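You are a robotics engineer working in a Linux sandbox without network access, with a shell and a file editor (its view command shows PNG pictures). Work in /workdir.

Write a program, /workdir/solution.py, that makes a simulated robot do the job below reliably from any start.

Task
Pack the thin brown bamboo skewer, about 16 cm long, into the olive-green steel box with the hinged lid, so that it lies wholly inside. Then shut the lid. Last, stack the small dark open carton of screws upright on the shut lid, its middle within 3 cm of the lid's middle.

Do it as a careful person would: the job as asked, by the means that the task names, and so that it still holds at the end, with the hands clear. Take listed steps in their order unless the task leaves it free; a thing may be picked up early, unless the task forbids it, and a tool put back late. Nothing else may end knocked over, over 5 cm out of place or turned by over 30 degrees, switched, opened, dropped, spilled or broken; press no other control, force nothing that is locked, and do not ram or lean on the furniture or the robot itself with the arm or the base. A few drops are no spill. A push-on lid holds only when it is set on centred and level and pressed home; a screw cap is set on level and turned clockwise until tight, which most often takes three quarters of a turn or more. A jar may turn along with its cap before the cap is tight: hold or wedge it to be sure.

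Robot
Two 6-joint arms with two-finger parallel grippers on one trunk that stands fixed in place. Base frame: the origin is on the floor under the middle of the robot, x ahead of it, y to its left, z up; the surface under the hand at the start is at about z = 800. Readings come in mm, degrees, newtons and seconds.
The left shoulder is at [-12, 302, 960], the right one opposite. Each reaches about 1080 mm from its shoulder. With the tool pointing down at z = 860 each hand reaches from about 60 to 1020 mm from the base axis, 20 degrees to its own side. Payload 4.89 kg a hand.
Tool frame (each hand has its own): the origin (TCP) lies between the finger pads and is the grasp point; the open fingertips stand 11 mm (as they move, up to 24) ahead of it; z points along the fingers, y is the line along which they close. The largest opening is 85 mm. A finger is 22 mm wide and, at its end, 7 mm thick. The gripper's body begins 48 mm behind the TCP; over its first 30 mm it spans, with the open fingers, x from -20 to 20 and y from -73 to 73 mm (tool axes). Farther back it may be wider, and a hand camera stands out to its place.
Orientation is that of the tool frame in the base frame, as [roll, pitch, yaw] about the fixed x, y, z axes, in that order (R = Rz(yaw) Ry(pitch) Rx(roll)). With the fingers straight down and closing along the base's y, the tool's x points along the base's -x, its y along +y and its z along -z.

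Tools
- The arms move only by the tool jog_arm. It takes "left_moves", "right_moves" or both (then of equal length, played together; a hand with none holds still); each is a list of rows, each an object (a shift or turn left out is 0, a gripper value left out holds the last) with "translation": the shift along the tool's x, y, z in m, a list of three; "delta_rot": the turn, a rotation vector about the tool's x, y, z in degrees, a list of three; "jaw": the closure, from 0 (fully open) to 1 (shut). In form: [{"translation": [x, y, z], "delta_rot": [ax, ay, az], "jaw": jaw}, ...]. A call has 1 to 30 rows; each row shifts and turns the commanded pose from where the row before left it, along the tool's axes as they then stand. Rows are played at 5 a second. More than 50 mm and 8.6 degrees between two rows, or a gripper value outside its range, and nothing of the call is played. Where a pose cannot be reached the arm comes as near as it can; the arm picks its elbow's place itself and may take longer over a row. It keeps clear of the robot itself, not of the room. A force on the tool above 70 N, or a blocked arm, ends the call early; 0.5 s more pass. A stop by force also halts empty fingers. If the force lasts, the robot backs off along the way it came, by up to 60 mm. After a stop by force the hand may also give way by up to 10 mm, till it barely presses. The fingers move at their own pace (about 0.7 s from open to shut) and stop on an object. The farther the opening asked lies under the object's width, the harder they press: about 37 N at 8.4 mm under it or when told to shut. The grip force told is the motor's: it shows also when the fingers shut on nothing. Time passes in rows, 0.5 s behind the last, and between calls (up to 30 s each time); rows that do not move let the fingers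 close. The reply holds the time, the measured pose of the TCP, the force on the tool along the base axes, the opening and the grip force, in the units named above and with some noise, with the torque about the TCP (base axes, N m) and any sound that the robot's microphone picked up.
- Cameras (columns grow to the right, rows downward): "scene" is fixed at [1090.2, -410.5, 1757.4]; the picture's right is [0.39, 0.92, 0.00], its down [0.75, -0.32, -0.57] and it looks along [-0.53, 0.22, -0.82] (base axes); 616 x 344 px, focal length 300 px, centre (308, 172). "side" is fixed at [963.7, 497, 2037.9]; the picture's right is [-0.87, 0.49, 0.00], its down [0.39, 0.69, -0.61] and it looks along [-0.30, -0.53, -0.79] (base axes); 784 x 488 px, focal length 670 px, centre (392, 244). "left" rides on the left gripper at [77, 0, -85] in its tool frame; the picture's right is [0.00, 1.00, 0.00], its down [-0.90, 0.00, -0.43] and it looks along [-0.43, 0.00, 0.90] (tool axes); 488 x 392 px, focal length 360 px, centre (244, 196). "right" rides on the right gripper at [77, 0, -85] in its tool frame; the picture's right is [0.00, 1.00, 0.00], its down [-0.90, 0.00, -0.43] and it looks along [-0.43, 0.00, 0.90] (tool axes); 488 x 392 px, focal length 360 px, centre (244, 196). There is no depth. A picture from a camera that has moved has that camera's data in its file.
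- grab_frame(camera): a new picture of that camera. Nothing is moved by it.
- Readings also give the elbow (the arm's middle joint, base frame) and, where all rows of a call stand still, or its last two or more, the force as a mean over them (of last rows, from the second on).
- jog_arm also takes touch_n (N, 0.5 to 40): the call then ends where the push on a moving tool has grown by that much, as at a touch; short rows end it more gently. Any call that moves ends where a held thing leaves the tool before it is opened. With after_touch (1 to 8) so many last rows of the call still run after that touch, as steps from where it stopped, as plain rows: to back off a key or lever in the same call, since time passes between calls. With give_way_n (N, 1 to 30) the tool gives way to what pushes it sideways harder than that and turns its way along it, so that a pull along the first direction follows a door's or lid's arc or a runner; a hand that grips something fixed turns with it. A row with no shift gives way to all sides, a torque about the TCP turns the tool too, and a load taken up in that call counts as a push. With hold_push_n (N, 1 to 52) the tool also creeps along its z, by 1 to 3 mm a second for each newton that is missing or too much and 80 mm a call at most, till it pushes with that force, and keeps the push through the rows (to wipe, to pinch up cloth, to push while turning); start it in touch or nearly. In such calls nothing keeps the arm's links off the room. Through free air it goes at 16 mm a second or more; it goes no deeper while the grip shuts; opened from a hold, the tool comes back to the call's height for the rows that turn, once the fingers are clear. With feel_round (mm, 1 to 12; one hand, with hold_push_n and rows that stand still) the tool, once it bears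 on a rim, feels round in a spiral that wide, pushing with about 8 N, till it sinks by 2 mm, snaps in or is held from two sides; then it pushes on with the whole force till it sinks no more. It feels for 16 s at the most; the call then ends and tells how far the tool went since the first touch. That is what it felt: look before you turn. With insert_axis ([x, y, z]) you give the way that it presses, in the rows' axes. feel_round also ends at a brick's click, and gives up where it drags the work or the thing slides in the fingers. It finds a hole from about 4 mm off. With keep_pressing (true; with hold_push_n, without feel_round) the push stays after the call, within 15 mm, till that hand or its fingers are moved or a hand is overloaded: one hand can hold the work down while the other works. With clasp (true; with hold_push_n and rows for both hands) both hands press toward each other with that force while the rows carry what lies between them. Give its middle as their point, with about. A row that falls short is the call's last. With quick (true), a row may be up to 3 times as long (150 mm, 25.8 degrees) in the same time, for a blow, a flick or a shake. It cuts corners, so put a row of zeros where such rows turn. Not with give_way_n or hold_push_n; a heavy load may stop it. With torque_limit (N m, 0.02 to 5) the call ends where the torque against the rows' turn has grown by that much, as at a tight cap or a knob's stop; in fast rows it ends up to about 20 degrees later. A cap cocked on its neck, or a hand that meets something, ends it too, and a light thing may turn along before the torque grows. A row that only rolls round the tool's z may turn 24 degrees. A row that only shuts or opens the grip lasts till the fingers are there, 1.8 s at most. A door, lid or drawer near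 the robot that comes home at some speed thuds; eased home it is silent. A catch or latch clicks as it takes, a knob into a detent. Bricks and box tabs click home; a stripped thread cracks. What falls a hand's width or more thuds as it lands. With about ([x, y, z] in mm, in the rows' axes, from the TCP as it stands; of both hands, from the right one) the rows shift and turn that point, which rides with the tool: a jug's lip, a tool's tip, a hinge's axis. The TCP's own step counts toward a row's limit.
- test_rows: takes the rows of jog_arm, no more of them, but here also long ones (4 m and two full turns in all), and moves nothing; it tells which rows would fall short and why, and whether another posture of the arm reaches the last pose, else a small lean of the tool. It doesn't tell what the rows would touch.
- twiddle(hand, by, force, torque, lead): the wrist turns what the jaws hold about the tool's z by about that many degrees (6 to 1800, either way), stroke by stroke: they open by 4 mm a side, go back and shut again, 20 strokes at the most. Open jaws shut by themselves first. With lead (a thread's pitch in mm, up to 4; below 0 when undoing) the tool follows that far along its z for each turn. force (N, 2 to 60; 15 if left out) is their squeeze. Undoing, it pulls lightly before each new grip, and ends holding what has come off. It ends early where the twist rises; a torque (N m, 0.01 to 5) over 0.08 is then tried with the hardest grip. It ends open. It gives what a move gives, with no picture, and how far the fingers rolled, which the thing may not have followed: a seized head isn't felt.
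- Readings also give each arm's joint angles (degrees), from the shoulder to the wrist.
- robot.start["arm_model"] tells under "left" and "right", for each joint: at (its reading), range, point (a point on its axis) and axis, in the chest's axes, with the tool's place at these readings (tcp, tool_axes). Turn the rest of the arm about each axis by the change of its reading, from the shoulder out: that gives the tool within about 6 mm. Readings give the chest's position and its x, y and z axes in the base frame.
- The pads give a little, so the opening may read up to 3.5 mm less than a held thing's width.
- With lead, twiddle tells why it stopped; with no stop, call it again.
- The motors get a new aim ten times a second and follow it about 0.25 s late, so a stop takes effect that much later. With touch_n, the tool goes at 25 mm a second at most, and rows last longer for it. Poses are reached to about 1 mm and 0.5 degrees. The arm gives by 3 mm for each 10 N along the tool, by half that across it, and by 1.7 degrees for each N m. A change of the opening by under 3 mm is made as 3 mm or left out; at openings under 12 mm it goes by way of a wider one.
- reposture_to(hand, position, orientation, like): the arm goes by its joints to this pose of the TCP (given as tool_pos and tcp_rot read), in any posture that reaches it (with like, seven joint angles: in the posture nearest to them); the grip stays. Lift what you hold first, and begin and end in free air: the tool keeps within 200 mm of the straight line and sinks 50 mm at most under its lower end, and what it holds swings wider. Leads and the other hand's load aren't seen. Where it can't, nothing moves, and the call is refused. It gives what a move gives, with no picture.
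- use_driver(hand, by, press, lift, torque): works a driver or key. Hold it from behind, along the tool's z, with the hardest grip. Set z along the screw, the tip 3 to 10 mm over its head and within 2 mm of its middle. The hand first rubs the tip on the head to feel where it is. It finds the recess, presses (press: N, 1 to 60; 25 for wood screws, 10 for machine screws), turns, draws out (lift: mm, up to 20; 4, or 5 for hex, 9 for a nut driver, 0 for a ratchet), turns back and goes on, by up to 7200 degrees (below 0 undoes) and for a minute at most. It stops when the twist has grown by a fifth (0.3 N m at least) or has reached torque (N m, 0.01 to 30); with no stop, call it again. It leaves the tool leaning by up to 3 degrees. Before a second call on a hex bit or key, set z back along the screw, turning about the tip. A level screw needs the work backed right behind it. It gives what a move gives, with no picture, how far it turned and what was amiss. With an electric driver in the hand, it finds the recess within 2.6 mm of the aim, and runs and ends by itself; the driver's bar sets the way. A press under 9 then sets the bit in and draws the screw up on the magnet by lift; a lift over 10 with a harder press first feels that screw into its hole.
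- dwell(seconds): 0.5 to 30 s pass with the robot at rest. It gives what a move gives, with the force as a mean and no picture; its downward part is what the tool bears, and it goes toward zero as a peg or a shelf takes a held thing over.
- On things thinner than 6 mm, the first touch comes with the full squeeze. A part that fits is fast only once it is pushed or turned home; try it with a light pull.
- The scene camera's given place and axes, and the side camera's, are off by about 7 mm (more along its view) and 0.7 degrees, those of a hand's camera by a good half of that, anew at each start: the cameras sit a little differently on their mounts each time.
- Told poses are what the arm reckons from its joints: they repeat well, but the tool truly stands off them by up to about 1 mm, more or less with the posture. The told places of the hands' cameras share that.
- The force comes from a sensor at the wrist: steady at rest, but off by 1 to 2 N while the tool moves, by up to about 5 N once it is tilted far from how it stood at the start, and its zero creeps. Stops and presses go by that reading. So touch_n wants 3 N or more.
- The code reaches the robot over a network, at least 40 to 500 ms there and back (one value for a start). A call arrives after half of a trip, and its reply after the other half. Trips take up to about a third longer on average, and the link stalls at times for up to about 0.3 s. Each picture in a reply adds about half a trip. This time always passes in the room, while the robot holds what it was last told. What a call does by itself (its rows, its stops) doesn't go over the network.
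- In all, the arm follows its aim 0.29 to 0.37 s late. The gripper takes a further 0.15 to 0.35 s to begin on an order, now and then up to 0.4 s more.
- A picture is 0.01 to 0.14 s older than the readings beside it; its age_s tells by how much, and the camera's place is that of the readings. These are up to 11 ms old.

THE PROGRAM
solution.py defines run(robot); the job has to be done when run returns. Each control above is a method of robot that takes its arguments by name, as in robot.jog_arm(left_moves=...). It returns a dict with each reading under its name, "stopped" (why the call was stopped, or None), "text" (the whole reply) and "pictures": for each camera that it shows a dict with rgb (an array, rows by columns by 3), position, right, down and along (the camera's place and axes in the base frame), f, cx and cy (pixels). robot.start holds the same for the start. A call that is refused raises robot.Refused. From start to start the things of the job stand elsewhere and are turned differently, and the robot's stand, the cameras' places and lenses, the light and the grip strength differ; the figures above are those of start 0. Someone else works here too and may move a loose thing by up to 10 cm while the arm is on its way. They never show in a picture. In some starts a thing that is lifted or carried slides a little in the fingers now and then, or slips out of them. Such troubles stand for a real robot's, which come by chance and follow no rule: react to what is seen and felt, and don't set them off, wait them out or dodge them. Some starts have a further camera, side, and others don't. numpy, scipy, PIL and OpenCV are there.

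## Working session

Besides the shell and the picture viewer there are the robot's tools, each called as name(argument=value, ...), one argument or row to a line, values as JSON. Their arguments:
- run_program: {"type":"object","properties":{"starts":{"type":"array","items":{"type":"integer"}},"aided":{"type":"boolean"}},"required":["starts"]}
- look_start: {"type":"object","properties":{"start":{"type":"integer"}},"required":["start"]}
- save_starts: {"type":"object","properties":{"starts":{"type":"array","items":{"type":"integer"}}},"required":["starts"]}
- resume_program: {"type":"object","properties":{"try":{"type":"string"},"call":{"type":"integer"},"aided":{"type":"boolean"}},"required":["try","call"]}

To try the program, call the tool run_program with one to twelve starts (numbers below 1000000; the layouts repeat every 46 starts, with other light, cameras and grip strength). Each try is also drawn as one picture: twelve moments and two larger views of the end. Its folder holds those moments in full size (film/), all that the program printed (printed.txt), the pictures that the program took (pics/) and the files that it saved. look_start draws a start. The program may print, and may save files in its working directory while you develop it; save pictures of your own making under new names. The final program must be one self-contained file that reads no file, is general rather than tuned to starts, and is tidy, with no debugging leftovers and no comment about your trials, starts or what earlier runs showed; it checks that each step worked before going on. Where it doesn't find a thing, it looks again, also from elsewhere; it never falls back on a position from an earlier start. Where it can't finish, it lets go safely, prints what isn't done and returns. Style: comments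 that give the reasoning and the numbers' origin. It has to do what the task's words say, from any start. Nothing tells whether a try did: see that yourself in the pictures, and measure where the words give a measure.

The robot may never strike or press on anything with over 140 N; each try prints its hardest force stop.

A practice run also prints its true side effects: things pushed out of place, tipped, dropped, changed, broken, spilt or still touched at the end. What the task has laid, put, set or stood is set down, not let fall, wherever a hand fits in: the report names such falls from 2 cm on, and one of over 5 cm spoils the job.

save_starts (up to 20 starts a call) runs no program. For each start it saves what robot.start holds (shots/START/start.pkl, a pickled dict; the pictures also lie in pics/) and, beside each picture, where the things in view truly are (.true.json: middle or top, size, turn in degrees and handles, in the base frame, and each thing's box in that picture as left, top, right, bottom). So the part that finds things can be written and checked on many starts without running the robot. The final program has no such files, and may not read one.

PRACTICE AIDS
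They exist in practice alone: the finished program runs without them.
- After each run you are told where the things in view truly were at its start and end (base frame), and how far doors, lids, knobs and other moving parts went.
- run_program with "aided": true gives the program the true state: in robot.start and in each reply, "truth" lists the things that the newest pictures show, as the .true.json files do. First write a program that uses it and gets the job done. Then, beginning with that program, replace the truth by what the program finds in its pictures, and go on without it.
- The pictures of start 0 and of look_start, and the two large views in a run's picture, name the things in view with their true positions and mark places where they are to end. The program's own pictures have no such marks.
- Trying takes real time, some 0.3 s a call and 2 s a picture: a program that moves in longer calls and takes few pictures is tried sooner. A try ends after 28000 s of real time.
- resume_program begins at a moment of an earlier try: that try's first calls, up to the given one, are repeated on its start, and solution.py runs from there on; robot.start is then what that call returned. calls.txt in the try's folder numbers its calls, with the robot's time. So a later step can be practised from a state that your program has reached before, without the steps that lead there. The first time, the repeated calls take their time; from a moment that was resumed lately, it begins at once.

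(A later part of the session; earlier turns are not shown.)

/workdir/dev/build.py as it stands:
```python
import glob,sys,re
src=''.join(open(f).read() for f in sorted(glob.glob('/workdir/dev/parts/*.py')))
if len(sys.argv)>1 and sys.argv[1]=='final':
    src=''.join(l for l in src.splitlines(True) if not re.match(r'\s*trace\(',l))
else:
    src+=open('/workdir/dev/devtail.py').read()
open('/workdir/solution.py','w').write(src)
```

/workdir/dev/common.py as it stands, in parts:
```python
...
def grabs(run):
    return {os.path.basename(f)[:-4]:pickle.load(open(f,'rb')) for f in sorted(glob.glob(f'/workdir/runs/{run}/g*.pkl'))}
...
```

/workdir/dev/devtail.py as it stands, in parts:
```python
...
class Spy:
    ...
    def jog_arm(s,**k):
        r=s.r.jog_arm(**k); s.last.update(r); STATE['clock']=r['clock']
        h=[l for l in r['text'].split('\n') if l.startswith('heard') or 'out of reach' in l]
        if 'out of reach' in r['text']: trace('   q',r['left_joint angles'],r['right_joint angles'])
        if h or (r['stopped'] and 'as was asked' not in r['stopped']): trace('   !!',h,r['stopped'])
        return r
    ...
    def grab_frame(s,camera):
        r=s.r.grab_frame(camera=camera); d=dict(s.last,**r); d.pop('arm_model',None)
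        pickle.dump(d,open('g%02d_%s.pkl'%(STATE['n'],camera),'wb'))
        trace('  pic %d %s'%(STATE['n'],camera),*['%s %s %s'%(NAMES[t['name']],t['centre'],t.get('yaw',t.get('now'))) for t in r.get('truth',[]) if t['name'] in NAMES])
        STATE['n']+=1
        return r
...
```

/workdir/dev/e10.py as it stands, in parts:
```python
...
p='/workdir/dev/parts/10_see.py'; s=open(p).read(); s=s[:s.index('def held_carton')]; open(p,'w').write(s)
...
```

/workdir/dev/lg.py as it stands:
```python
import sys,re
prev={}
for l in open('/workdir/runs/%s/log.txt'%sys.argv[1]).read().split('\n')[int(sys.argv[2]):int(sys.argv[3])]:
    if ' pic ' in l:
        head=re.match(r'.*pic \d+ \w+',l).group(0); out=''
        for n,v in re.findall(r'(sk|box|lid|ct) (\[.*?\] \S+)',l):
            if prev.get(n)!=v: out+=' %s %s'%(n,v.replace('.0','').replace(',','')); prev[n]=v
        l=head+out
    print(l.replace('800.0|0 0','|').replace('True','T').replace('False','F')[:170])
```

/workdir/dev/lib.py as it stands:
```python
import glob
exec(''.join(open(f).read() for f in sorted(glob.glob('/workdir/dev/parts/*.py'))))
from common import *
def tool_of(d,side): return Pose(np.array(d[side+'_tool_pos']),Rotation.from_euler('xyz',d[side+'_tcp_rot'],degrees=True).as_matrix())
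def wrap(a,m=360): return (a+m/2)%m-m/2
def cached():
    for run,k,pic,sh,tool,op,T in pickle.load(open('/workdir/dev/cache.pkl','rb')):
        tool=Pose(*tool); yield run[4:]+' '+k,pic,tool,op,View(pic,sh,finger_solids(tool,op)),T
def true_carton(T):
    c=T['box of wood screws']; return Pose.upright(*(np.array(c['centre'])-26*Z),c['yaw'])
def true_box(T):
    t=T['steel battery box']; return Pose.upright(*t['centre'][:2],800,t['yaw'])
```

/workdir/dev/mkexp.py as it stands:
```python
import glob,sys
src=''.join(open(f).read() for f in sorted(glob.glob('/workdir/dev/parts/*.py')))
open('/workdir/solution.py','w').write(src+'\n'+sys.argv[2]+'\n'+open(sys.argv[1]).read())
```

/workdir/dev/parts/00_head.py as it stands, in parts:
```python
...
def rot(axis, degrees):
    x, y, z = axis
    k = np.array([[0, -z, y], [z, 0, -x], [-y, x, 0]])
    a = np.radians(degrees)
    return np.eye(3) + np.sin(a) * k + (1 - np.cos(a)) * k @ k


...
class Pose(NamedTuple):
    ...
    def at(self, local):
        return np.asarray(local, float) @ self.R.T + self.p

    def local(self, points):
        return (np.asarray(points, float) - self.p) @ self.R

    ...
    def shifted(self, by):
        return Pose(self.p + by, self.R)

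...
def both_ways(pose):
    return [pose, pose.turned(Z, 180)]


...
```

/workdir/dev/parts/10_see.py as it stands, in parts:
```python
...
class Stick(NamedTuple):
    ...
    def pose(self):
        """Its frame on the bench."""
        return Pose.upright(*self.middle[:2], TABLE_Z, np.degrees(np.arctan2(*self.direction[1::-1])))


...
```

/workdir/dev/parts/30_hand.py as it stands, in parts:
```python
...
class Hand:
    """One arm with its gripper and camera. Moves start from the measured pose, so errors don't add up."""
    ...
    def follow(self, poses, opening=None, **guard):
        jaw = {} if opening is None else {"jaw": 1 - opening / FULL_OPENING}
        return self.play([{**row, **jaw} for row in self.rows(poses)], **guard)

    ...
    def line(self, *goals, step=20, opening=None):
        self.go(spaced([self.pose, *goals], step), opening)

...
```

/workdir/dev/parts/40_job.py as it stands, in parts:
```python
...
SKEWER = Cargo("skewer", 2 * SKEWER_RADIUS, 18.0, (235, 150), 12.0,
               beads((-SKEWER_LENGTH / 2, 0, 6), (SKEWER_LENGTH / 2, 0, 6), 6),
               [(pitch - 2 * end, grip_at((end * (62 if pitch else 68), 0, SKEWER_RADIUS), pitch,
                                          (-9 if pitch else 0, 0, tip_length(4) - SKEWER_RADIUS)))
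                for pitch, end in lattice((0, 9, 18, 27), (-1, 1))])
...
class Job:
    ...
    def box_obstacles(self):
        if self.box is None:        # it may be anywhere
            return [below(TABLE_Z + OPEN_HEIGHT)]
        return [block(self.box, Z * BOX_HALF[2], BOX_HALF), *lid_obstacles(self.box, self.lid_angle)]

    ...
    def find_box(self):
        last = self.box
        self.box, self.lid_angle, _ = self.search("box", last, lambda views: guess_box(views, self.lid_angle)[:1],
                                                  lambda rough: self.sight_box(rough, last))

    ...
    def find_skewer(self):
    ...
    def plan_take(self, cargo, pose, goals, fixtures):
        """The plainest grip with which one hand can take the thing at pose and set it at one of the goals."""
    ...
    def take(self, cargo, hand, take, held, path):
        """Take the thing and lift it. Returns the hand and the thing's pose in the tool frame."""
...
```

```bash
cd /workdir/dev; cat > piv.py <<'E'
import sys,glob,os
from lib import *
for d in sorted(sum((glob.glob('/workdir/runs/%s*'%a) for a in sys.argv[1:]),[]),key=lambda d:(int(d.split('start')[1]),d)):
    run=os.path.basename(d); out=[]
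    for k,g in grabs(run).items():
        side=k.split('_')[1].split('.')[0]
        if side not in('left','right'): continue
        w=g.get(side+'_grip_width',85)
        for t in g.get('truth',[]):
            tool=tool_of(g,side)
            if 'skewer' in t['name'] and 2<w<6:
                c=tool.local(t['centre']); pointed=(rot(Z,t['yaw'])@X)@(tool.p-t['centre'])<0
                out.append('S %s x%.0f z%.1f piv%d roll%d p%.0f F%.0f'%('pt' if pointed else 'BL',c[0],c[2],t['foot_top_z'][1]-t['foot_top_z'][0]-4,t['tilt'],np.degrees(np.arcsin(tool.R[2,0])),g[side+'_grasp_force']))
            if 'wood screws' in t['name'] and 50<w<80:
                c=tool.local(t['centre']); out.append('C z%.1f t%d w%.1f'%(c[2]-4,t['tilt'],w))
    if out: print(run,' | '.join(out))
E
python3 piv.py 013 014 015 016 017 018 019
```

```text
014_start0 S pt x43 z30.1 piv1 roll1 p9 F33 | C z-0.0 t0 w71.9 | C z0.0 t0 w71.9 | C z-0.2 t0 w71.9 | C z0.4 t0 w71.9
014_start1 S BL x-61 z22.0 piv1 roll6 p-0 F17 | C z0.5 t0 w72.0
013_start3 S pt x42 z39.8 piv0 roll0 p18 F40 | S pt x-51 z22.8 piv0 roll2 p0 F40 | C z1.0 t0 w72.0
019_start3 S BL x-69 z22.6 piv1 roll1 p-0 F40 | C z1.0 t0 w72.0
013_start4 S pt x-54 z19.1 piv8 roll5 p0 F31 | C z0.4 t0 w71.9
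014_start5 S pt x-53 z17.7 piv10 roll4 p0 F24
015_start5 S pt x-52 z19.3 piv8 roll3 p0 F24 | C z0.4 t0 w71.8
014_start6 S pt x43 z39.0 piv1 roll1 p18 F31 | S BL x48 z30.5 piv1 roll8 p9 F31
015_start6 S pt x39 z47.7 piv0 roll0 p27 F32 | S BL x-59 z22.2 piv0 roll0 p0 F31 | C z1.2 t0 w72.0
019_start6 S BL x-68 z21.9 piv1 roll0 p0 F32 | C z1.3 t0 w72.0
014_start7 S pt x34 z30.5 piv2 roll111 p9 F39
015_start7 S pt x36 z36.5 piv1 roll3 p18 F37 | S pt x-51 z23.7 piv2 roll1 p0 F39 | C z1.5 t0 w72.0 | C z9.0 t1 w72.0 | C z0.3 t0 w72.0
016_start7 S BL x-58 z23.2 piv1 roll3 p0 F39 | C z6.6 t0 w72.0
014_start9 S BL x-59 z21.5 piv1 roll3 p-0 F38
014_start10 S pt x38 z46.6 piv0 roll1 p27 F31 | S pt x-56 z21.6 piv2 roll1 p0 F31
015_start10 S pt x37 z45.2 piv1 roll0 p27 F31 | S BL x-60 z22.1 piv0 roll1 p0 F31 | C z0.2 t0 w72.0
016_start11 S pt x-55 z18.1 piv5 roll15 p-0 F36 | C z-0.2 t0 w72.0
016_start13 S pt x45 z30.6 piv2 roll0 p9 F25 | C z1.2 t0 w71.9
019_start13 S pt x51 z31.7 piv2 roll1 p9 F25 | C z-0.3 t0 w71.9
016_start14 S pt x-53 z18.9 piv13 roll5 p-0 F33 | C z5.8 t0 w72.0
015_start15 S pt x41 z39.9 piv1 roll0 p18 F25 | S BL x-60 z22.1 piv2 roll1 p0 F25 | C z1.1 t1 w72.1
019_start15 S pt x49 z31.8 piv2 roll1 p9 F24 | S pt x49 z32.2 piv17 roll6 p16 F25 | S pt x49 z31.4 piv1 roll1 p9 F24 | C z0.0 t1 w72.1
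016_start17 S pt x-55 z19.9 piv11 roll5 p0 F22 | C z5.9 t1 w72.0
016_start18 S pt x-54 z16.2 piv14 roll6 p0 F20 | C z0.5 t0 w71.9
016_start19 S pt x42 z30.9 piv3 roll2 p9 F34 | C z8.3 t0 w72.1
013_start20 S BL x-59 z22.3 piv3 roll32 p-0 F19 | C z5.1 t1 w71.8
017_start21 S BL x-58 z22.5 piv1 roll80 p-0 F21 | C z0.2 t0 w72.0
019_start21 S pt x-65 z21.2 piv2 roll160 p-0 F22 | C z-0.3 t0 w72.0
017_start22 S pt x-56 z22.3 piv12 roll6 p0 F20 | C z-0.4 t0 w72.0
017_start23 S BL x-58 z21.8 piv2 roll69 p0 F22 | C z5.5 t1 w72.1
017_start24 S pt x-56 z20.9 piv5 roll2 p-0 F34 | C z4.9 t0 w72.1
017_start25 S BL x-56 z21.0 piv0 roll0 p-0 F24 | C z7.6 t0 w72.2
019_start25 S BL x-68 z21.7 piv1 roll3 p0 F24
017_start26 S BL x-55 z23.1 piv3 roll1 p-0 F38 | C z0.3 t0 w72.4
017_start27 S pt x-55 z21.4 piv1 roll3 p-0 F29 | C z0.5 t0 w72.2
014_start28 S pt x-52 z19.3 piv13 roll17 p0 F25
015_start28 S pt x-52 z19.2 piv8 roll14 p-0 F25 | C z0.3 t0 w72.0
017_start29 S pt x-55 z17.3 piv10 roll8 p-0 F36 | C z3.7 t1 w72.0
017_start30 S pt x-57 z18.0 piv10 roll4 p0 F41 | C z0.5 t0 w72.1
017_start31 S pt x-56 z20.3 piv7 roll5 p0 F40 | C z-0.3 t1 w72.0
018_start32 S pt x-53 z19.2 piv6 roll2 p-0 F30 | C z0.2 t0 w72.1
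018_start33 S pt x46 z32.4 piv1 roll0 p9 F32 | C z-0.3 t0 w71.9
019_start33 S pt x-66 z22.7 piv1 roll1 p-0 F32 | C z-0.0 t1 w71.9
018_start34 S pt x-56 z21.3 piv14 roll5 p0 F30 | C z4.1 t0 w72.2
018_start35 S pt x-56 z18.7 piv8 roll19 p0 F16 | C z0.3 t0 w72.0
018_start36 S pt x-55 z18.3 piv7 roll3 p-0 F28 | C z4.4 t0 w72.0
018_start37 S BL x-58 z23.5 piv0 roll8 p-0 F29 | C z0.2 t1 w72.2
018_start38 S pt x-57 z21.0 piv11 roll4 p0 F33 | C z5.0 t0 w72.2
019_start38 S pt x-68 z21.7 piv0 roll0 p0 F33 | C z0.3 t0 w72.2
018_start39 S pt x-56 z18.6 piv7 roll5 p-0 F24 | C z1.0 t0 w72.0
015_start40 S pt x-51 z18.1 piv8 roll4 p-0 F25 | C z0.4 t0 w71.9
016_start40 S pt x-55 z18.2 piv5 roll4 p-0 F25 | C z-0.2 t1 w71.9
018_start41 C z-0.8 t0 w71.8
018_start42 S BL x-58 z20.6 piv1 roll68 p0 F25 | C z-0.6 t1 w72.0
013_start43 S BL x-61 z23.4 piv1 roll6 p-0 F28 | C z4.5 t0 w72.4
015_start44 S pt x41 z40.2 piv3 roll1 p18 F32 | S BL x-59 z22.4 piv0 roll1 p0 F31 | C z1.4 t0 w72.0
018_start45 S pt x-54 z18.8 piv5 roll4 p-0 F27 | C z0.7 t1 w71.9
```

```bash
cd /workdir/dev; cat > exp2.py <<'E'

def trace(*a): pass
def run(robot):
    job=Job(robot)
    def tr(r): return [t for t in r.get('truth',[]) if t['name']=='long bamboo skewer']
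    T={t['name']:t for t in robot.start['truth']}
    job.find_box(); sk=job.find_skewer()
    plan=job.plan_take(SKEWER._replace(grips=GRIPS(sk)),sk,both_ways(sk.shifted(np.array([-150,0,0.]))),job.box_obstacles())
    out=[]; t0=0
    try:
        hand,held=job.take(SKEWER,*plan); base=hand.pose
        out.append('%s %s F? '%(hand.side,held.p.round()))
        for k in range(N):
            hand.line(base.shifted((np.array([-60,0,-20.3]))),base.shifted(0.37*k*Z),step=20)
            g=robot.grab_frame(camera=hand.side)
            for t in tr(g): out.append('%.1f/%.1f/%d'%(t['foot_top_z'][0]-hand.pose.p[2],t['foot_top_z'][1]-hand.pose.p[2],t['tilt']))
    except Setback as e: out.append('DROP '+str(e))
    print(' '.join(out))
E
python3 mkexp.py exp2.py "N=16
def GRIPS(sk): return [(0,grip_at((68,0,2),0,(0,0,tip_length(4)-2)))]"
```

```text
(no output)
```

run_program(
  starts=[14,17,24,34,36,38,25],
  aided=true,
)

```text
start 14: the program ran to its end; ended at 70 s after 48 calls; force stops 0; side effects: skewer is still touched; picture: runs/025_start14/film.png
truly, at the start (base frame, mm): long bamboo skewer middle [846.0, -84.0, 802.0], turned -51.0 degrees; steel battery box middle [499.0, 196.0, 842.0], turned 121.0 degrees; battery box lid middle [428.0, 153.0, 949.0], turned to 105.0 degrees (shut 0.0, open 105.0); box of wood screws middle [441.0, -302.0, 826.0], turned -90.0 degrees
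truly, at the end (base frame, mm): long bamboo skewer middle [847.0, -83.0, 947.0], turned -50.0 degrees; steel battery box middle [499.0, 196.0, 842.0], turned 121.0 degrees; battery box lid middle [428.0, 153.0, 949.0], turned to 105.0 degrees (shut 0.0, open 105.0); box of wood screws middle [441.0, -302.0, 826.0], turned -90.0 degrees; long aluminium tube middle [858.0, -30.0, 804.0], turned 146.0 degrees; printed propeller bag middle [843.0, -91.0, 800.0], its own corners [[897.0, -69.0, 800.0], [813.0, -42.0, 800.0], [789.0, -113.0, 800.0], [873.0, -141.0, 800.0]], 100% lying open; green capacitor middle [923.0, -59.0, 806.0], turned 146.0 degrees; printed servo horn middle [747.0, -156.0, 803.0], turned 180.0 degrees; wire offcut middle [928.0, 29.0, 803.0], turned 28.0 degrees; large zip bag middle [942.0, -13.0, 800.0], its own corners [[862.0, -14.0, 800.0], [995.0, -73.0, 800.0], [1022.0, -12.0, 800.0], [889.0, 47.0, 801.0]], 100% lying open; clear scrap cup middle [948.0, 32.0, 817.0], turned -90.0 degrees; wired capacitor middle [961.0, 17.0, 825.0], turned -176.0 degrees; wire offcut middle [948.0, 26.0, 803.0], turned 180.0 degrees; old connector middle [944.0, 42.0, 805.0], turned 180.0 degrees; front left propeller middle [809.0, 157.0, 835.0], turned -90.0 degrees; wire offcut middle [959.0, 33.0, 803.0], turned 107.0 degrees
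truly, parts that move: battery box lid turns from 0 (shut) to 105 (open) degrees: 105 at the start, 105 to 105 on the way, 105 at the end; arming switch slides from 0 (shut) to 10 (open) mm: 0 at the start, 0 to 0 on the way, 0 at the end; pitch stick turns from -26 (shut) to 26 (open) degrees: 0 at the start, 0 to 0 on the way, 0 at the end; front left motor turns from 0 (shut) to 360 (open) degrees: -0 at the start, -0 to -0 on the way, -0 at the end; flight camera turns from 0 (shut) to 50 (open) degrees: 17 at the start, 17 to 17 on the way, 17 at the end; rear left motor turns from 0 (shut) to 360 (open) degrees: 0 at the start, 0 to 0 on the way, 0 at the end
left [-68.   0.  25.] F?  -24.8/-19.8/0 -24.7/-19.7/0 -27.9/-19.9/1 -30.3/-20.3/2 -30.7/-20.7/2 -32.2/-20.2/3 -32.1/-20.1/3 -32.9/-19.9/3 -32.4/-20.4/3 -32.1/-20.1/3 -34.5/-20.5/4 -35.4/-20.4/4 -35.4/-20.4/7 -35.4/-20.4/7 -35.7/-20.7/7 -35.7/-20.7/7

start 17: the program ran to its end; ended at 82 s after 48 calls; force stops 0; side effects: skewer is still touched; picture: runs/025_start17/film.png
truly, at the start (base frame, mm): long bamboo skewer middle [896.0, -84.0, 802.0], turned -51.0 degrees; steel battery box middle [437.0, 85.0, 842.0], turned -85.0 degrees; battery box lid middle [520.0, 92.0, 949.0], turned to 105.0 degrees (shut 0.0, open 105.0); box of wood screws middle [464.0, -100.0, 826.0], turned -90.0 degrees; flight battery middle [685.0, 250.0, 814.0], turned -90.0 degrees; arming switch middle [679.0, 470.0, 840.0], slid to 0.0 (shut 0.0, open 10.0); pitch stick middle [723.0, 467.0, 851.0], turned to 0.0 degrees (shut -26.0, open 26.0)
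truly, at the end (base frame, mm): long bamboo skewer middle [852.0, -106.0, 948.0], turned -51.0 degrees; steel battery box middle [437.0, 85.0, 842.0], turned -85.0 degrees; battery box lid middle [520.0, 92.0, 949.0], turned to 105.0 degrees (shut 0.0, open 105.0); box of wood screws middle [464.0, -100.0, 826.0], turned -90.0 degrees; printed propeller bag middle [893.0, -91.0, 800.0], its own corners [[947.0, -69.0, 800.0], [863.0, -41.0, 800.0], [839.0, -112.0, 800.0], [923.0, -141.0, 800.0]], 100% lying open; long aluminium tube middle [908.0, -30.0, 804.0], turned 146.0 degrees; printed servo horn middle [797.0, -156.0, 803.0], turned 180.0 degrees; steel pushrod middle [856.0, -202.0, 801.0], turned 180.0 degrees; green capacitor middle [973.0, -59.0, 806.0], turned 146.0 degrees; wire offcut middle [978.0, 29.0, 803.0], turned 28.0 degrees; large zip bag middle [992.0, -13.0, 800.0], its own corners [[912.0, -14.0, 800.0], [1045.0, -73.0, 800.0], [1072.0, -12.0, 800.0], [939.0, 47.0, 801.0]], 100% lying open; front left propeller middle [859.0, 157.0, 835.0], turned -90.0 degrees; clear scrap cup middle [998.0, 32.0, 817.0], turned -90.0 degrees; front left motor middle [859.0, 157.0, 827.0], turned to -0.0 degrees (shut 0.0, open 360.0); wired capacitor middle [1011.0, 17.0, 825.0], turned -176.0 degrees; wire offcut middle [998.0, 26.0, 803.0], turned 180.0 degrees
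truly, parts that move: battery box lid turns from 0 (shut) to 105 (open) degrees: 105 at the start, 105 to 105 on the way, 105 at the end; arming switch slides from 0 (shut) to 10 (open) mm: 0 at the start, 0 to 0 on the way, 0 at the end; pitch stick turns from -26 (shut) to 26 (open) degrees: 0 at the start, 0 to 0 on the way, 0 at the end; front left motor turns from 0 (shut) to 360 (open) degrees: -0 at the start, -0 to -0 on the way, -0 at the end
right [-68.   0.  25.] F?  -24.2/-20.2/0 -24.7/-19.7/0 -30.7/-19.7/2 -30.0/-20.0/2 -30.7/-19.7/2 -30.1/-20.1/2 -36.4/-20.4/4 -35.9/-19.9/4 -36.5/-20.5/4 -35.7/-19.7/4 -36.1/-20.1/4 -35.7/-19.7/4 -36.6/-19.6/4 -36.0/-20.0/4 -36.1/-20.1/4 -35.7/-19.7/4

start 24: the program ran to its end; ended at 38 s after 17 calls; force stops 0; side effects: skewer was dropped, not set down; long bamboo skewer was let fall 6 cm into its place; picture: runs/025_start24/film.png
truly, at the start (base frame, mm): long bamboo skewer middle [896.0, -34.0, 802.0], turned -51.0 degrees; steel battery box middle [560.0, 40.0, 842.0], turned 13.0 degrees; battery box lid middle [541.0, 121.0, 949.0], turned to 105.0 degrees (shut 0.0, open 105.0); box of wood screws middle [414.0, -209.0, 826.0], turned -90.0 degrees; flight battery middle [685.0, 300.0, 814.0], turned -90.0 degrees; blue battery plug middle [685.0, 171.0, 804.0], turned 0.0 degrees; red lead of the blue battery middle [696.0, 224.0, 804.0]; black lead of the blue battery middle [706.0, 225.0, 803.0]; flight battery middle [590.0, -460.0, 814.0], turned -90.0 degrees; clockwise spare propeller middle [490.0, -460.0, 803.0], turned -78.0 degrees; anticlockwise spare propeller middle [430.0, -460.0, 803.0], turned -96.0 degrees
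truly, at the end (base frame, mm): long bamboo skewer middle [876.0, -41.0, 802.0], turned -50.0 degrees; steel battery box middle [560.0, 40.0, 842.0], turned 13.0 degrees; battery box lid middle [541.0, 121.0, 949.0], turned to 105.0 degrees (shut 0.0, open 105.0); box of wood screws middle [414.0, -209.0, 826.0], turned -90.0 degrees; long aluminium tube middle [908.0, 20.0, 804.0], turned 146.0 degrees; printed propeller bag middle [893.0, -41.0, 800.0], its own corners [[946.0, -19.0, 800.0], [862.0, 7.0, 800.0], [840.0, -64.0, 800.0], [924.0, -90.0, 800.0]], 100% lying open; printed servo horn middle [797.0, -106.0, 803.0], turned 180.0 degrees; green capacitor middle [973.0, -10.0, 806.0], turned 146.0 degrees; steel pushrod middle [856.0, -152.0, 801.0], turned 180.0 degrees; large zip bag middle [992.0, 37.0, 800.0], its own corners [[912.0, 36.0, 800.0], [1045.0, -23.0, 800.0], [1072.0, 38.0, 800.0], [939.0, 96.0, 801.0]], 100% lying open; clear scrap cup middle [998.0, 82.0, 817.0], turned -90.0 degrees; wired capacitor middle [1011.0, 67.0, 825.0], turned -176.0 degrees; old connector middle [994.0, 92.0, 805.0], turned 180.0 degrees; front left propeller middle [859.0, 207.0, 835.0], turned -90.0 degrees; front left motor middle [859.0, 207.0, 827.0], turned to -0.0 degrees (shut 0.0, open 360.0); wire offcut middle [1016.0, 90.0, 803.0], turned 122.0 degrees
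truly, parts that move: battery box lid turns from 0 (shut) to 105 (open) degrees: 105 at the start, 105 to 105 on the way, 105 at the end; front left motor turns from 0 (shut) to 360 (open) degrees: -0 at the start, -0 to -0 on the way, -0 at the end
DROP what the hand held has slipped out

start 34: the program ran to its end; ended at 88 s after 47 calls; force stops 0; side effects: skewer is still touched; picture: runs/025_start34/film.png
truly, at the start (base frame, mm): long bamboo skewer middle [846.0, -84.0, 802.0], turned -51.0 degrees; steel battery box middle [492.0, 63.0, 842.0], turned 90.0 degrees; battery box lid middle [409.0, 63.0, 949.0], turned to 105.0 degrees (shut 0.0, open 105.0); box of wood screws middle [459.0, -241.0, 826.0], turned -90.0 degrees; flight battery middle [635.0, 250.0, 814.0], turned -90.0 degrees; red lead of the blue battery middle [646.0, 174.0, 804.0]; black lead of the blue battery middle [656.0, 175.0, 803.0]; blue battery plug middle [635.0, 121.0, 804.0], turned 0.0 degrees
truly, at the end (base frame, mm): long bamboo skewer middle [849.0, -86.0, 947.0], turned -51.0 degrees; steel battery box middle [492.0, 63.0, 842.0], turned 90.0 degrees; battery box lid middle [409.0, 63.0, 949.0], turned to 105.0 degrees (shut 0.0, open 105.0); box of wood screws middle [459.0, -241.0, 826.0], turned -90.0 degrees; long aluminium tube middle [858.0, -30.0, 804.0], turned 146.0 degrees; printed propeller bag middle [843.0, -91.0, 800.0], its own corners [[897.0, -70.0, 800.0], [814.0, -41.0, 800.0], [789.0, -112.0, 800.0], [873.0, -141.0, 800.0]], 100% lying open; green capacitor middle [923.0, -60.0, 806.0], turned 146.0 degrees; printed servo horn middle [747.0, -156.0, 803.0], turned 180.0 degrees; wire offcut middle [928.0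, 29.0, 803.0], turned 28.0 degrees; large zip bag middle [942.0, -13.0, 800.0], its own corners [[862.0, -14.0, 800.0], [995.0, -73.0, 800.0], [1022.0, -12.0, 800.0], [889.0, 46.0, 801.0]], 100% lying open; clear scrap cup middle [948.0, 32.0, 817.0], turned -90.0 degrees; wired capacitor middle [961.0, 17.0, 825.0], turned -176.0 degrees; wire offcut middle [948.0, 26.0, 803.0], turned 180.0 degrees; old connector middle [944.0, 42.0, 805.0], turned 180.0 degrees; wire offcut middle [959.0, 32.0, 803.0], turned 107.0 degrees; steel pushrod middle [806.0, -202.0, 801.0], turned 180.0 degrees
truly, parts that move: battery box lid turns from 0 (shut) to 105 (open) degrees: 105 at the start, 105 to 105 on the way, 105 at the end; rear left motor turns from 0 (shut) to 360 (open) degrees: 0 at the start, 0 to 0 on the way, 0 at the end
left [-68.   0.  25.] F?  -24.1/-19.1/1 -23.8/-19.8/1 -23.6/-19.6/1 -23.9/-19.9/1 -24.0/-20.0/1 -27.3/-20.3/1 -27.3/-20.3/1 -27.2/-20.2/1 -27.7/-19.7/1 -31.6/-19.6/3 -31.9/-19.9/3 -31.5/-19.5/3 -33.4/-20.4/4 -34.0/-20.0/4 -34.7/-20.7/4 -33.9/-19.9/4

start 36: the program ran to its end; ended at 74 s after 48 calls; force stops 0; side effects: skewer is still touched; picture: runs/025_start36/film.png
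truly, at the start (base frame, mm): long bamboo skewer middle [896.0, -84.0, 802.0], turned -51.0 degrees; steel battery box middle [505.0, 56.0, 842.0], turned 161.0 degrees; battery box lid middle [478.0, -23.0, 949.0], turned to 105.0 degrees (shut 0.0, open 105.0); box of wood screws middle [475.0, -207.0, 826.0], turned -90.0 degrees
truly, at the end (base frame, mm): long bamboo skewer middle [858.0, -106.0, 952.0], turned -50.0 degrees; steel battery box middle [505.0, 56.0, 842.0], turned 161.0 degrees; battery box lid middle [478.0, -23.0, 949.0], turned to 105.0 degrees (shut 0.0, open 105.0); box of wood screws middle [475.0, -207.0, 826.0], turned -90.0 degrees; printed propeller bag middle [893.0, -91.0, 800.0], its own corners [[947.0, -70.0, 800.0], [863.0, -42.0, 800.0], [839.0, -113.0, 800.0], [922.0, -141.0, 800.0]], 100% lying open; long aluminium tube middle [908.0, -30.0, 804.0], turned 146.0 degrees; printed servo horn middle [797.0, -156.0, 803.0], turned 180.0 degrees; green capacitor middle [973.0, -60.0, 806.0], turned 146.0 degrees; steel pushrod middle [856.0, -202.0, 801.0], turned 180.0 degrees; wire offcut middle [978.0, 29.0, 803.0], turned 28.0 degrees; large zip bag middle [992.0, -13.0, 800.0], its own corners [[912.0, -14.0, 800.0], [1045.0, -73.0, 800.0], [1072.0, -12.0, 800.0], [939.0, 46.0, 801.0]], 100% lying open; front left propeller middle [859.0, 157.0, 835.0], turned -90.0 degrees; clear scrap cup middle [998.0, 32.0, 817.0], turned -90.0 degrees; wired capacitor middle [1011.0, 17.0, 825.0], turned -176.0 degrees; front left motor middle [859.0, 157.0, 827.0], turned to -0.0 degrees (shut 0.0, open 360.0); wire offcut middle [998.0, 26.0, 803.0], turned 180.0 degrees
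truly, parts that move: battery box lid turns from 0 (shut) to 105 (open) degrees: 105 at the start, 105 to 105 on the way, 105 at the end; front left motor turns from 0 (shut) to 360 (open) degrees: -0 at the start, -0 to -0 on the way, -0 at the end
right [-68.   0.  25.] F?  -24.7/-19.7/0 -24.7/-19.7/0 -24.4/-20.4/0 -24.6/-19.6/0 -24.1/-20.1/0 -24.8/-19.8/0 -24.7/-20.7/0 -24.3/-20.3/0 -27.0/-20.0/1 -26.7/-19.7/1 -26.6/-19.6/1 -26.2/-20.2/1 -26.3/-20.3/1 -26.7/-19.7/1 -26.8/-19.8/1 -26.8/-19.8/1

start 38: the program ran to its end; ended at 101 s after 48 calls; force stops 0; side effects: skewer is still touched; picture: runs/025_start38/film.png
truly, at the start (base frame, mm): long bamboo skewer middle [896.0, -84.0, 802.0], turned -51.0 degrees; steel battery box middle [544.0, 97.0, 842.0], turned 49.0 degrees; battery box lid middle [481.0, 151.0, 949.0], turned to 105.0 degrees (shut 0.0, open 105.0); box of wood screws middle [607.0, -363.0, 826.0], turned -90.0 degrees; flight battery middle [685.0, 250.0, 814.0], turned -90.0 degrees; red lead of the blue battery middle [696.0, 174.0, 804.0]; blue battery plug middle [685.0, 121.0, 804.0], turned 0.0 degrees
truly, at the end (base frame, mm): long bamboo skewer middle [857.0, -110.0, 953.0], turned -51.0 degrees; steel battery box middle [544.0, 97.0, 842.0], turned 49.0 degrees; battery box lid middle [481.0, 151.0, 949.0], turned to 105.0 degrees (shut 0.0, open 105.0); box of wood screws middle [607.0, -363.0, 826.0], turned -90.0 degrees; printed propeller bag middle [893.0, -91.0, 800.0], its own corners [[947.0, -70.0, 800.0], [863.0, -42.0, 800.0], [839.0, -113.0, 800.0], [923.0, -141.0, 800.0]], 100% lying open; long aluminium tube middle [908.0, -30.0, 804.0], turned 146.0 degrees; printed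 servo horn middle [797.0, -156.0, 803.0], turned 180.0 degrees; steel pushrod middle [856.0, -202.0, 801.0], turned 180.0 degrees; green capacitor middle [973.0, -60.0, 806.0], turned 146.0 degrees; wire offcut middle [978.0, 29.0, 803.0], turned 28.0 degrees; large zip bag middle [992.0, -13.0, 800.0], its own corners [[912.0, -14.0, 800.0], [1045.0, -73.0, 800.0], [1072.0, -12.0, 800.0], [939.0, 46.0, 801.0]], 100% lying open; front left propeller middle [859.0, 157.0, 835.0], turned -90.0 degrees; clear scrap cup middle [998.0, 32.0, 817.0], turned -90.0 degrees; wired capacitor middle [1011.0, 17.0, 825.0], turned -176.0 degrees; front left motor middle [859.0, 157.0, 827.0], turned to -0.0 degrees (shut 0.0, open 360.0); old connector middle [994.0, 42.0, 805.0], turned 180.0 degrees
truly, parts that move: battery box lid turns from 0 (shut) to 105 (open) degrees: 105 at the start, 105 to 105 on the way, 105 at the end; front left motor turns from 0 (shut) to 360 (open) degrees: -0 at the start, -0 to -0 on the way, -0 at the end
right [-68.   0.  25.] F?  -24.2/-19.2/1 -24.1/-19.1/1 -24.3/-19.3/1 -24.4/-19.4/1 -24.0/-19.0/1 -23.2/-19.2/1 -23.1/-19.1/1 -24.5/-19.5/1 -23.8/-18.8/1 -23.5/-19.5/1 -23.9/-18.9/1 -24.4/-19.4/1 -23.5/-19.5/1 -23.8/-19.8/1 -24.1/-19.1/1 -24.0/-20.0/1

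start 25: the program ran to its end; ended at 76 s after 49 calls; force stops 0; side effects: skewer is still touched; picture: runs/025_start25/film.png
truly, at the start (base frame, mm): long bamboo skewer middle [896.0, -134.0, 802.0], turned -51.0 degrees; steel battery box middle [508.0, 37.0, 842.0], turned 87.0 degrees; battery box lid middle [425.0, 41.0, 949.0], turned to 105.0 degrees (shut 0.0, open 105.0); box of wood screws middle [501.0, -289.0, 826.0], turned -90.0 degrees
truly, at the end (base frame, mm): long bamboo skewer middle [851.0, -151.0, 955.0], turned -51.0 degrees; steel battery box middle [508.0, 37.0, 842.0], turned 87.0 degrees; battery box lid middle [425.0, 41.0, 949.0], turned to 105.0 degrees (shut 0.0, open 105.0); box of wood screws middle [501.0, -289.0, 826.0], turned -90.0 degrees; steel pushrod middle [856.0, -252.0, 801.0], turned 180.0 degrees; printed propeller bag middle [896.0, -139.0, 800.0], its own corners [[948.0, -114.0, 800.0], [863.0, -91.0, 800.0], [844.0, -164.0, 800.0], [929.0, -186.0, 800.0]], 100% lying open; printed servo horn middle [797.0, -206.0, 803.0], turned 180.0 degrees; long zip bag middle [987.0, -247.0, 801.0], its own corners [[1011.0, -296.0, 808.0], [1015.0, -198.0, 800.0], [963.0, -196.0, 800.0], [959.0, -296.0, 801.0]], 100% lying open; green capacitor middle [972.0, -110.0, 806.0], turned 146.0 degrees; long aluminium tube middle [908.0, -80.0, 804.0], turned 146.0 degrees; thin red power lead middle [969.0, -342.0, 802.0]; sleeved lead end middle [1038.0, -292.0, 803.0], turned 177.0 degrees; large zip bag middle [992.0, -63.0, 800.0], its own corners [[912.0, -64.0, 800.0], [1045.0, -123.0, 800.0], [1072.0, -62.0, 800.0], [939.0, -4.0, 801.0]], 100% lying open; tape lock middle [1071.0,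 -143.0, 817.0], slid to 0.0 (shut 0.0, open 5.0); bullet connector middle [937.0, -390.0, 802.0], turned -119.0 degrees; wired capacitor middle [1011.0, -33.0, 825.0], turned -176.0 degrees
truly, parts that move: battery box lid turns from 0 (shut) to 105 (open) degrees: 105 at the start, 105 to 105 on the way, 105 at the end; front left motor turns from 0 (shut) to 360 (open) degrees: -0 at the start, -0 to -0 on the way, -0 at the end; tape lock slides from 0 (shut) to 5 (open) mm: 0 at the start, 0 to 0 on the way, 0 at the end
right [-68.   0.  25.] F?  -24.1/-19.1/6 -23.8/-18.8/6 -23.6/-18.6/6 -24.6/-19.6/6 -24.0/-19.0/6 -24.3/-19.3/6 -24.7/-19.7/6 -24.1/-19.1/6 -24.2/-19.2/6 -24.0/-19.0/7 -23.8/-18.8/7 -24.1/-19.1/7 -24.1/-19.1/7 -24.3/-19.3/7 -24.5/-18.5/7 -24.4/-19.4/7
```

```bash
cd /workdir/dev; python3 lg.py 018_start41 0 32 | cut -c1-170; cat ../runs/018_start41/printed.txt; echo; python3 lg.py 013_start20 0 24 | cut -c1-170; echo;  python3 lg.py 015_start44 0 22 | cut -c1-170
```

```text
5.0   pic 0 left sk [846 -84 802] -51 box [400 48 842] -84 lid [483 56 949] 105 ct [460 -357 826] -90
5.0 box (400.7 46.8 | -84.1) 1.00 105.00
9.0   pic 1 left
9.0 sticks [[(849.7 -87.7 | -50.8) 148 [T T]]]
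9.0 take left (813.6 -43.5 824.8|-180 0 129.2) (57.0 0.0 24.8|180 0 0.0)
16.5   pic 2 left
16.5 last [[(844.4 -80.6 | -50.8) 140.00 [T F]]]
24.8 width 4.20
28.0    !! [] stopped in row 8 (left hand): the held thing left the tool; the commanded pose is now the measured one
35.0   pic 3 left sk [821 -67 802] -51
35.0 box (401.4 45.8 | -84.3) 1.00 105.00
39.9   pic 4 left
39.9 sticks [[(824.4 -71.0 | -51.2) 146 [T T]]]
39.9 take left (788.7 -26.6 824.8|180 0 128.8) (57.0 0.0 24.8|180 0 0.0)
48.8   pic 5 left
48.8 last [[(822.9 -69.1 | -51.4) 154.00 [T F]]]
57.1 width 4.20
65.4    !! [heard: thud] stopped in row 21 (left hand): the held thing left the tool; the commanded pose is now the measured one
70.5   pic 6 left sk [426 24 806] -108
70.5 box (399.4 47.6 | -84.2) 0.99 105.00
74.5   pic 7 left
74.5 sticks [[(419.9 6.4 | 71.1) 116 [T F]]]
82.6   pic 8 left
82.6 sticks [[(427.8 21.4 | 71.3) 150 [T T]] [(328.2 -15.8 | -90.2) 59 [T T]]]
84.2   pic 9 left
84.2 box (400.8 47.0 | -84.2) 1.00 105.00
84.2 swing left [1 30 0 0]
87.8   pic 10 left
87.8 refit (398.2 46.1 | -84.4) 0.97 105.00
87.8    test every row is in reach
92.9 width 8.00 [0.4 0.5 0.9]
105.2 swung (359.9 42.3 930.5|-180 0 -84.2) (359.7 42.6 932.5|-180 0 -84.3) [1.8 2.  4.2]
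Setback: what the hand held has slipped out.
Setback: what the hand held has slipped out.
Done: the skewer is packed, the lid shut and the carton stacked on it.

6.7   pic 0 right sk [946 -84 802] -51 box [635 -91 842] -118 lid [709 -130 949] 105 ct [631 -304 826] -90
6.7 box (634.6 -93.6 | -117.4) 0.93 105.00
8.9   pic 1 right
8.9 sticks []
10.2   pic 2 right
10.2 sticks []
12.3   pic 3 right
12.3 sticks [[(952.6 -91.2 | -50.3) 143 [T T]]]
15.4   pic 4 right
15.4 relay (560.0 80.0 | 60.0)
15.4 take left (917.1 -48.6 826.4|180 -18 -50.3) (-55.5 0.0 26.4|180 -18 0.0)
30.1   pic 5 left
30.1 last [[(942.0 -76.6 | -50.3) 130.00 [T F]]]
39.5 width 4.20
50.0    !! [heard: thud] stopped in row 28 (left hand): the held thing left the tool; the commanded pose is now the measured one
53.6   pic 6 left sk [552 78 802] 159
53.6 box (634.2 -90.6 | -117.2) 0.88 105.00
62.9   pic 7 left
62.9 sticks [[(548.6 78.7 | -21.0) 147 [T T]]]
62.9 take left (495.4 99.1 824.8|-180 0 159.0) (57.0 0.0 24.8|180 0 0.0)
70.8   pic 8 left
70.8 last [[(548.3 79.4 | -20.9) 148.00 [T F]]]
78.6 width 4.20
85.8   pic 9 left sk [636 -90 1041] -117

7.2   pic 0 right sk [946 -84 802] -51 box [611 -122 842] -103 lid [692 -140 949] 105 ct [506 -361 826] -90
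7.2 box (609.6 -124.1 | -102.9) 1.00 105.00
10.4   pic 1 right
10.4 sticks [[(947.2 -90.4 | -50.9) 146 [T T]]]
12.9   pic 2 right
12.9 relay (560.0 120.0 | 0.0)
12.9 take left (912.2 -47.4 826.4|180 -18 -50.9) (-55.5 0.0 26.4|180 -18 0.0)
25.3   pic 3 left
25.3 last [[(935.4 -70.6 | -50.3) 118.00 [T F]]]
32.8 width 4.00
48.3   pic 4 left sk [555 120 1036] 0
48.3 held (-55.5 0.0 26.4|180 -18 0.0)
52.7    !! [] stopped in row 1 (left hand): the held thing left the tool; the commanded pose is now the measured one
57.7   pic 5 left sk [555 120 802] 0
57.7 box (609.8 -122.1 | -102.5) 1.00 105.00
61.5   pic 6 left
61.5 sticks [[(556.6 121.0 | 0.2) 149 [T T]]]
61.5 take left (613.6 121.3 824.8|180 0 0.2) (57.0 0.0 24.8|180 0 0.0)
68.9   pic 7 left
68.9 last [[(561.1 120.1 | 0.2) 141.00 [F T]]]
76.3 width 4.00
89.3   pic 8 left sk [611 -121 1041] -103
```

```bash
cd /workdir/dev; cat ../runs/025_start24/calls.txt | tail -9; cat > exp3.py <<'E'

def trace(*a): pass
def run(robot):
    side='left' if robot.start['left_grip_width']<80 else 'right'
    Hand.view_of=lambda s,r:None
    hand=Hand(robot,side); out=[]
    def tr():
        g=robot.grab_frame(camera=side)
        for t in g.get('truth',[]):
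            if t['name']=='long bamboo skewer': out.append('%s h%d w%.1f'%(hand.pose.local(t['centre'])[[0,2]].round(1),t['foot_top_z'][1]-t['foot_top_z'][0]-4,hand.opening))
    try:
        tr()
        hand.line(hand.pose.shifted(13*Z),step=5)
        A=hand.pose.at([9,0,22]); p0=hand.pose
        def lean(a):
            R=p0.R@rot(Y,a); return Pose(A-R@[9,0,22],R)
        for a in range(5,TH+1,5):
            hand.follow([lean(a-2.5),lean(a)]); out.append('a%d f%s'%(a,hand.force.round(1)))
        tr()
        hand.line(hand.pose.shifted(np.array([-40,-20,145])),step=15); base=hand.pose
        for k in range(N):
            tr()
            hand.line(base.shifted((np.array([-60,0,-20.3]))),base,step=20)
    except Setback as e: out.append('DROP '+str(e))
    print('\n'.join(out))
E
python3 mkexp.py exp3.py "N=12;TH=25"
```

```text
9 25.2 s grab_frame
10 26.4 s jog_arm
11 28.1 s jog_arm
12 31.4 s jog_arm
13 32.4 s jog_arm
14 33.3 s jog_arm
15 34.6 s jog_arm
16 35.9 s jog_arm
17 37.9 s jog_arm
```

resume_program(
  try="025_start24",
  call=15,
  aided=true,
)

```text
start 24: the program ran to its end; ended at 46 s after 9 calls; force stops 0; side effects: skewer was dropped, not set down; long bamboo skewer was let fall 6 cm into its place; picture: runs/026_start24/film.png
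truly, at the start (base frame, mm): long bamboo skewer middle [896.0, -34.0, 802.0], turned -51.0 degrees; steel battery box middle [560.0, 40.0, 842.0], turned 13.0 degrees; battery box lid middle [541.0, 121.0, 949.0], turned to 105.0 degrees (shut 0.0, open 105.0); box of wood screws middle [414.0, -209.0, 826.0], turned -90.0 degrees; flight battery middle [685.0, 300.0, 814.0], turned -90.0 degrees; blue battery plug middle [685.0, 171.0, 804.0], turned 0.0 degrees; red lead of the blue battery middle [696.0, 224.0, 804.0]; black lead of the blue battery middle [706.0, 225.0, 803.0]; flight battery middle [590.0, -460.0, 814.0], turned -90.0 degrees; clockwise spare propeller middle [490.0, -460.0, 803.0], turned -78.0 degrees; anticlockwise spare propeller middle [430.0, -460.0, 803.0], turned -96.0 degrees
truly, at the end (base frame, mm): long bamboo skewer middle [867.0, -34.0, 802.0], turned -51.0 degrees; steel battery box middle [560.0, 40.0, 842.0], turned 13.0 degrees; battery box lid middle [541.0, 121.0, 949.0], turned to 105.0 degrees (shut 0.0, open 105.0); box of wood screws middle [414.0, -209.0, 826.0], turned -90.0 degrees; printed propeller bag middle [893.0, -41.0, 800.0], its own corners [[946.0, -19.0, 800.0], [862.0, 7.0, 800.0], [840.0, -64.0, 800.0], [924.0, -90.0, 800.0]], 100% lying open; long aluminium tube middle [908.0, 20.0, 804.0], turned 146.0 degrees; printed servo horn middle [797.0, -106.0, 803.0], turned 180.0 degrees; green capacitor middle [973.0, -10.0, 806.0], turned 146.0 degrees; steel pushrod middle [856.0, -152.0, 801.0], turned 180.0 degrees; large zip bag middle [992.0, 37.0, 800.0], its own corners [[912.0, 36.0, 800.0], [1045.0, -23.0, 800.0], [1072.0, 38.0, 800.0], [939.0, 96.0, 801.0]], 100% lying open; clear scrap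 cup middle [998.0, 82.0, 817.0], turned -90.0 degrees; wired capacitor middle [1011.0, 67.0, 825.0], turned -176.0 degrees; old connector middle [994.0, 92.0, 805.0], turned 180.0 degrees; front left propeller middle [859.0, 207.0, 835.0], turned -90.0 degrees; front left motor middle [859.0, 207.0, 827.0], turned to -0.0 degrees (shut 0.0, open 360.0); long zip bag middle [987.0, -147.0, 801.0], its own corners [[1011.0, -196.0, 808.0], [1015.0, -98.0, 800.0], [963.0, -96.0, 800.0], [959.0, -196.0, 801.0]], 100% lying open
truly, parts that move: battery box lid turns from 0 (shut) to 105 (open) degrees: 105 at the start, 105 to 105 on the way, 105 at the end; front left motor turns from 0 (shut) to 360 (open) degrees: -0 at the start, -0 to -0 on the way, -0 at the end; rear left motor turns from 0 (shut) to 360 (open) degrees: 0 at the start, 0 to 0 on the way, 0 at the end
[-63.4  22.4] h0 w4.1
a5 f[-0.1 -0.5  1.8]
a10 f[ 0.1 -0.6  0.3]
a15 f[ 0.1 -0.6  0.6]
a20 f[ 0.3 -0.5  0.2]
a25 f[ 0.2 -0.3  0.3]
[-61.5   7.7] h9 w4.1
DROP what the hand held has slipped out
```

```bash
cd /workdir/dev; cat >> devtail.py <<'E'
_run2=run
def run(robot):
    P=robot.start.setdefault('pictures',{})
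    if len(P)<3:
        for side in ('left','right'):
            if robot.start[side+'_grip_width']<80: robot.start.update(robot.jog_arm(**{side+'_moves':[{'jaw':0}]}))
        P={}
        for c in ('left','right','scene'): P.update(robot.grab_frame(camera=c)['pictures'])
        robot.start['pictures']=P
    _run2(robot)
E
python3 build.py
```

```text
(no output)
```

resume_program(
  try="025_start24",
  call=17,
  aided=true,
)

```text
start 24: the program ran to its end; ended at 202 s after 75 calls; force stops 1, the hardest at 70 N; side effects: none; picture: runs/027_start24/film.png
truly, at the start (base frame, mm): long bamboo skewer middle [896.0, -34.0, 802.0], turned -51.0 degrees; steel battery box middle [560.0, 40.0, 842.0], turned 13.0 degrees; battery box lid middle [541.0, 121.0, 949.0], turned to 105.0 degrees (shut 0.0, open 105.0); box of wood screws middle [414.0, -209.0, 826.0], turned -90.0 degrees; flight battery middle [685.0, 300.0, 814.0], turned -90.0 degrees; blue battery plug middle [685.0, 171.0, 804.0], turned 0.0 degrees; red lead of the blue battery middle [696.0, 224.0, 804.0]; black lead of the blue battery middle [706.0, 225.0, 803.0]; flight battery middle [590.0, -460.0, 814.0], turned -90.0 degrees; clockwise spare propeller middle [490.0, -460.0, 803.0], turned -78.0 degrees; anticlockwise spare propeller middle [430.0, -460.0, 803.0], turned -96.0 degrees
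truly, at the end (base frame, mm): long bamboo skewer middle [562.0, 38.0, 806.0], turned -167.0 degrees; steel battery box middle [559.0, 38.0, 842.0], turned 14.0 degrees; battery box lid middle [560.0, 36.0, 890.0], turned to -0.0 degrees (shut 0.0, open 105.0); box of wood screws middle [557.0, 53.0, 917.0], turned -167.0 degrees
truly, parts that move: battery box lid turns from 0 (shut) to 105 (open) degrees: 105 at the start, -0 to 105 on the way, -0 at the end; front left motor turns from 0 (shut) to 360 (open) degrees: -0 at the start, -0 to -0 on the way, -0 at the end; rear left motor turns from 0 (shut) to 360 (open) degrees: 0 at the start, 0 to 0 on the way, 0 at the end; flight camera turns from 0 (shut) to 50 (open) degrees: 17 at the start, 17 to 17 on the way, 17 at the end; pitch stick turns from -26 (shut) to 26 (open) degrees: 0 at the start, 0 to 0 on the way, 0 at the end; charger go key slides from 0 (shut) to 2 (open) mm: -0 at the start, -0 to -0 on the way, -0 at the end; tape lock slides from 0 (shut) to 5 (open) mm: 0 at the start, 0 to 0 on the way, 0 at the end; charger mode dial turns from 0 (shut) to 120 (open) degrees: 120 at the start, 120 to 120 on the way, 120 at the end
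Done: the skewer is packed, the lid shut and the carton stacked on it.
```

```bash
cd /workdir/dev; python3 lg.py 027_start24 0 40 | cut -c1-190;  python3 lg.py 019_start15 0 14 | cut -c1-190; tail -4 ../runs/021_start25/calls.txt; cat ../runs/019_start15/printed.txt
```

```text
50.5   pic 0 left sk [851 -56 802] -50 box [560 40 842] 13 lid [541 121 949] 105 ct [414 -209 826] -90
50.5 box (559.4 39.5 | 13.6) 1.00 105.00
54.4   pic 1 left
54.4 sticks [[(850.9 -57.7 | -50.2) 148 [T T]]]
54.4 take left (807.4 -5.4 824.8|180 0 129.8) (68.0 0.0 24.8|180 0 0.0)
62.9   pic 2 left
62.9 last [[(845.8 -48.7 | -50.2) 134.00 [T F]]]
71.6 width 4.10
79.6   pic 3 left sk [587 45 1039] -166
79.6 refit (560.6 39.6 | 14.1) 0.95 105.00
86.5    !! [] stopped in row 14 (left hand): the force on the tool passed its limit at 70 N (the readings are from after the stop); the commanded pose is now the measured
86.5 touch (627.9 55.6 831.7|180 -0 13.8) (626.6 56.1 828.8|180 0 14.1)
95.5   pic 4 left sk [563 39 806] -167
95.5 sticks [[(561.2 39.3 | 13.3) 154 [T T]]]
97.1   pic 5 left
97.1 box (560.6 40.1 | 13.4) 1.00 105.00
97.1 swing left [-1 30 0 0]
104.8   pic 6 left
104.8 refit (558.4 38.0 | 13.5) 0.97 105.00
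104.8    test every row is in reach
110.5 width 8.20 [ 1.1 -1.6  0.8]
122.8 swung (568.6 -0.5 928.9|179 0 -166.7) (568.8 0.1 932.5|-180 0 -166.6) [ 0.8  1.1 -0.6]
127.6   pic 7 left sk [562 38 806] -167 box [559 38 842] 14 lid [560 36 890] -0
127.6 box (557.4 39.1 | 13.8) 0.97 0.00
137.7   pic 8 right
137.7 carton (811.3 -193.3 | 88.8) 0.00
141.8   pic 9 right
141.8 carton (238.4 152.5 | 35.5) 0.19
147.2   pic 10 right
147.2 carton (859.1 -479.7 | 145.7) 0.00
150.7   pic 11 right
150.7 carton (414.4 -208.7 | 90.2) 1.00
150.7 take right (414.4 -208.7 830.0|180 0 90.2) (0.0 0.0 30.0|180 0 0.0)
156.0   pic 12 right
156.0 last (414.5 -210.8 | 90.0) 0.97
163.5 width 72.10
177.1   pic 13 right ct [587 66 1014] -166
177.1 refit (559.7 36.5 | 13.1) 0.95 0.00
185.9 touch (556.4 53.1 926.3|180 -1 13.3) (555.9 53.0 921.0|180 0 13.1)
191.8   pic 14 right ct [557 53 917] -167
5.9   pic 0 left sk [946 -34 802] -51 box [509 4 842] -11 lid [524 86 949] 105 ct [670 -139 826] -90
5.9 box (506.6 6.9 | -11.0) 0.95 105.00
9.1   pic 1 left
9.1 sticks [[(947.5 -35.9 | -50.2) 144 [T T]] [(705.5 -156.6 | -90.2) 104 [T T]]]
9.1 take left (911.2 7.6 825.9|180 -9 -50.2) (-56.7 0.0 25.9|180 -9 0.0)
19.4   pic 2 left
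19.4 last [[(930.5 -14.1 | -50.2) 98.00 [T F]]]
22.4    !! [] stopped in row 1 (left hand): the arm was blocked (upper arm on something outside); the commanded pose is now the measured one
28.7 width 4.10
45.2   pic 3 left sk [417 24 1042] -11 box [519 -4 842] -12 lid [536 77 949] 105
45.2 refit (519.1 -3.8 | -11.5) 0.95 105.00
47.3   pic 4 left sk [575 6 1104] 0
47.3 box (519.9 -4.7 | -11.2) 0.93 105.00
49.8   pic 5 left sk [431 13 1042] -11
25 51.1 s jog_arm
26 51.2 s grab_frame
27 52.3 s jog_arm
28 52.4 s grab_frame
Done: the skewer is packed, the lid shut and the carton stacked on it.
```

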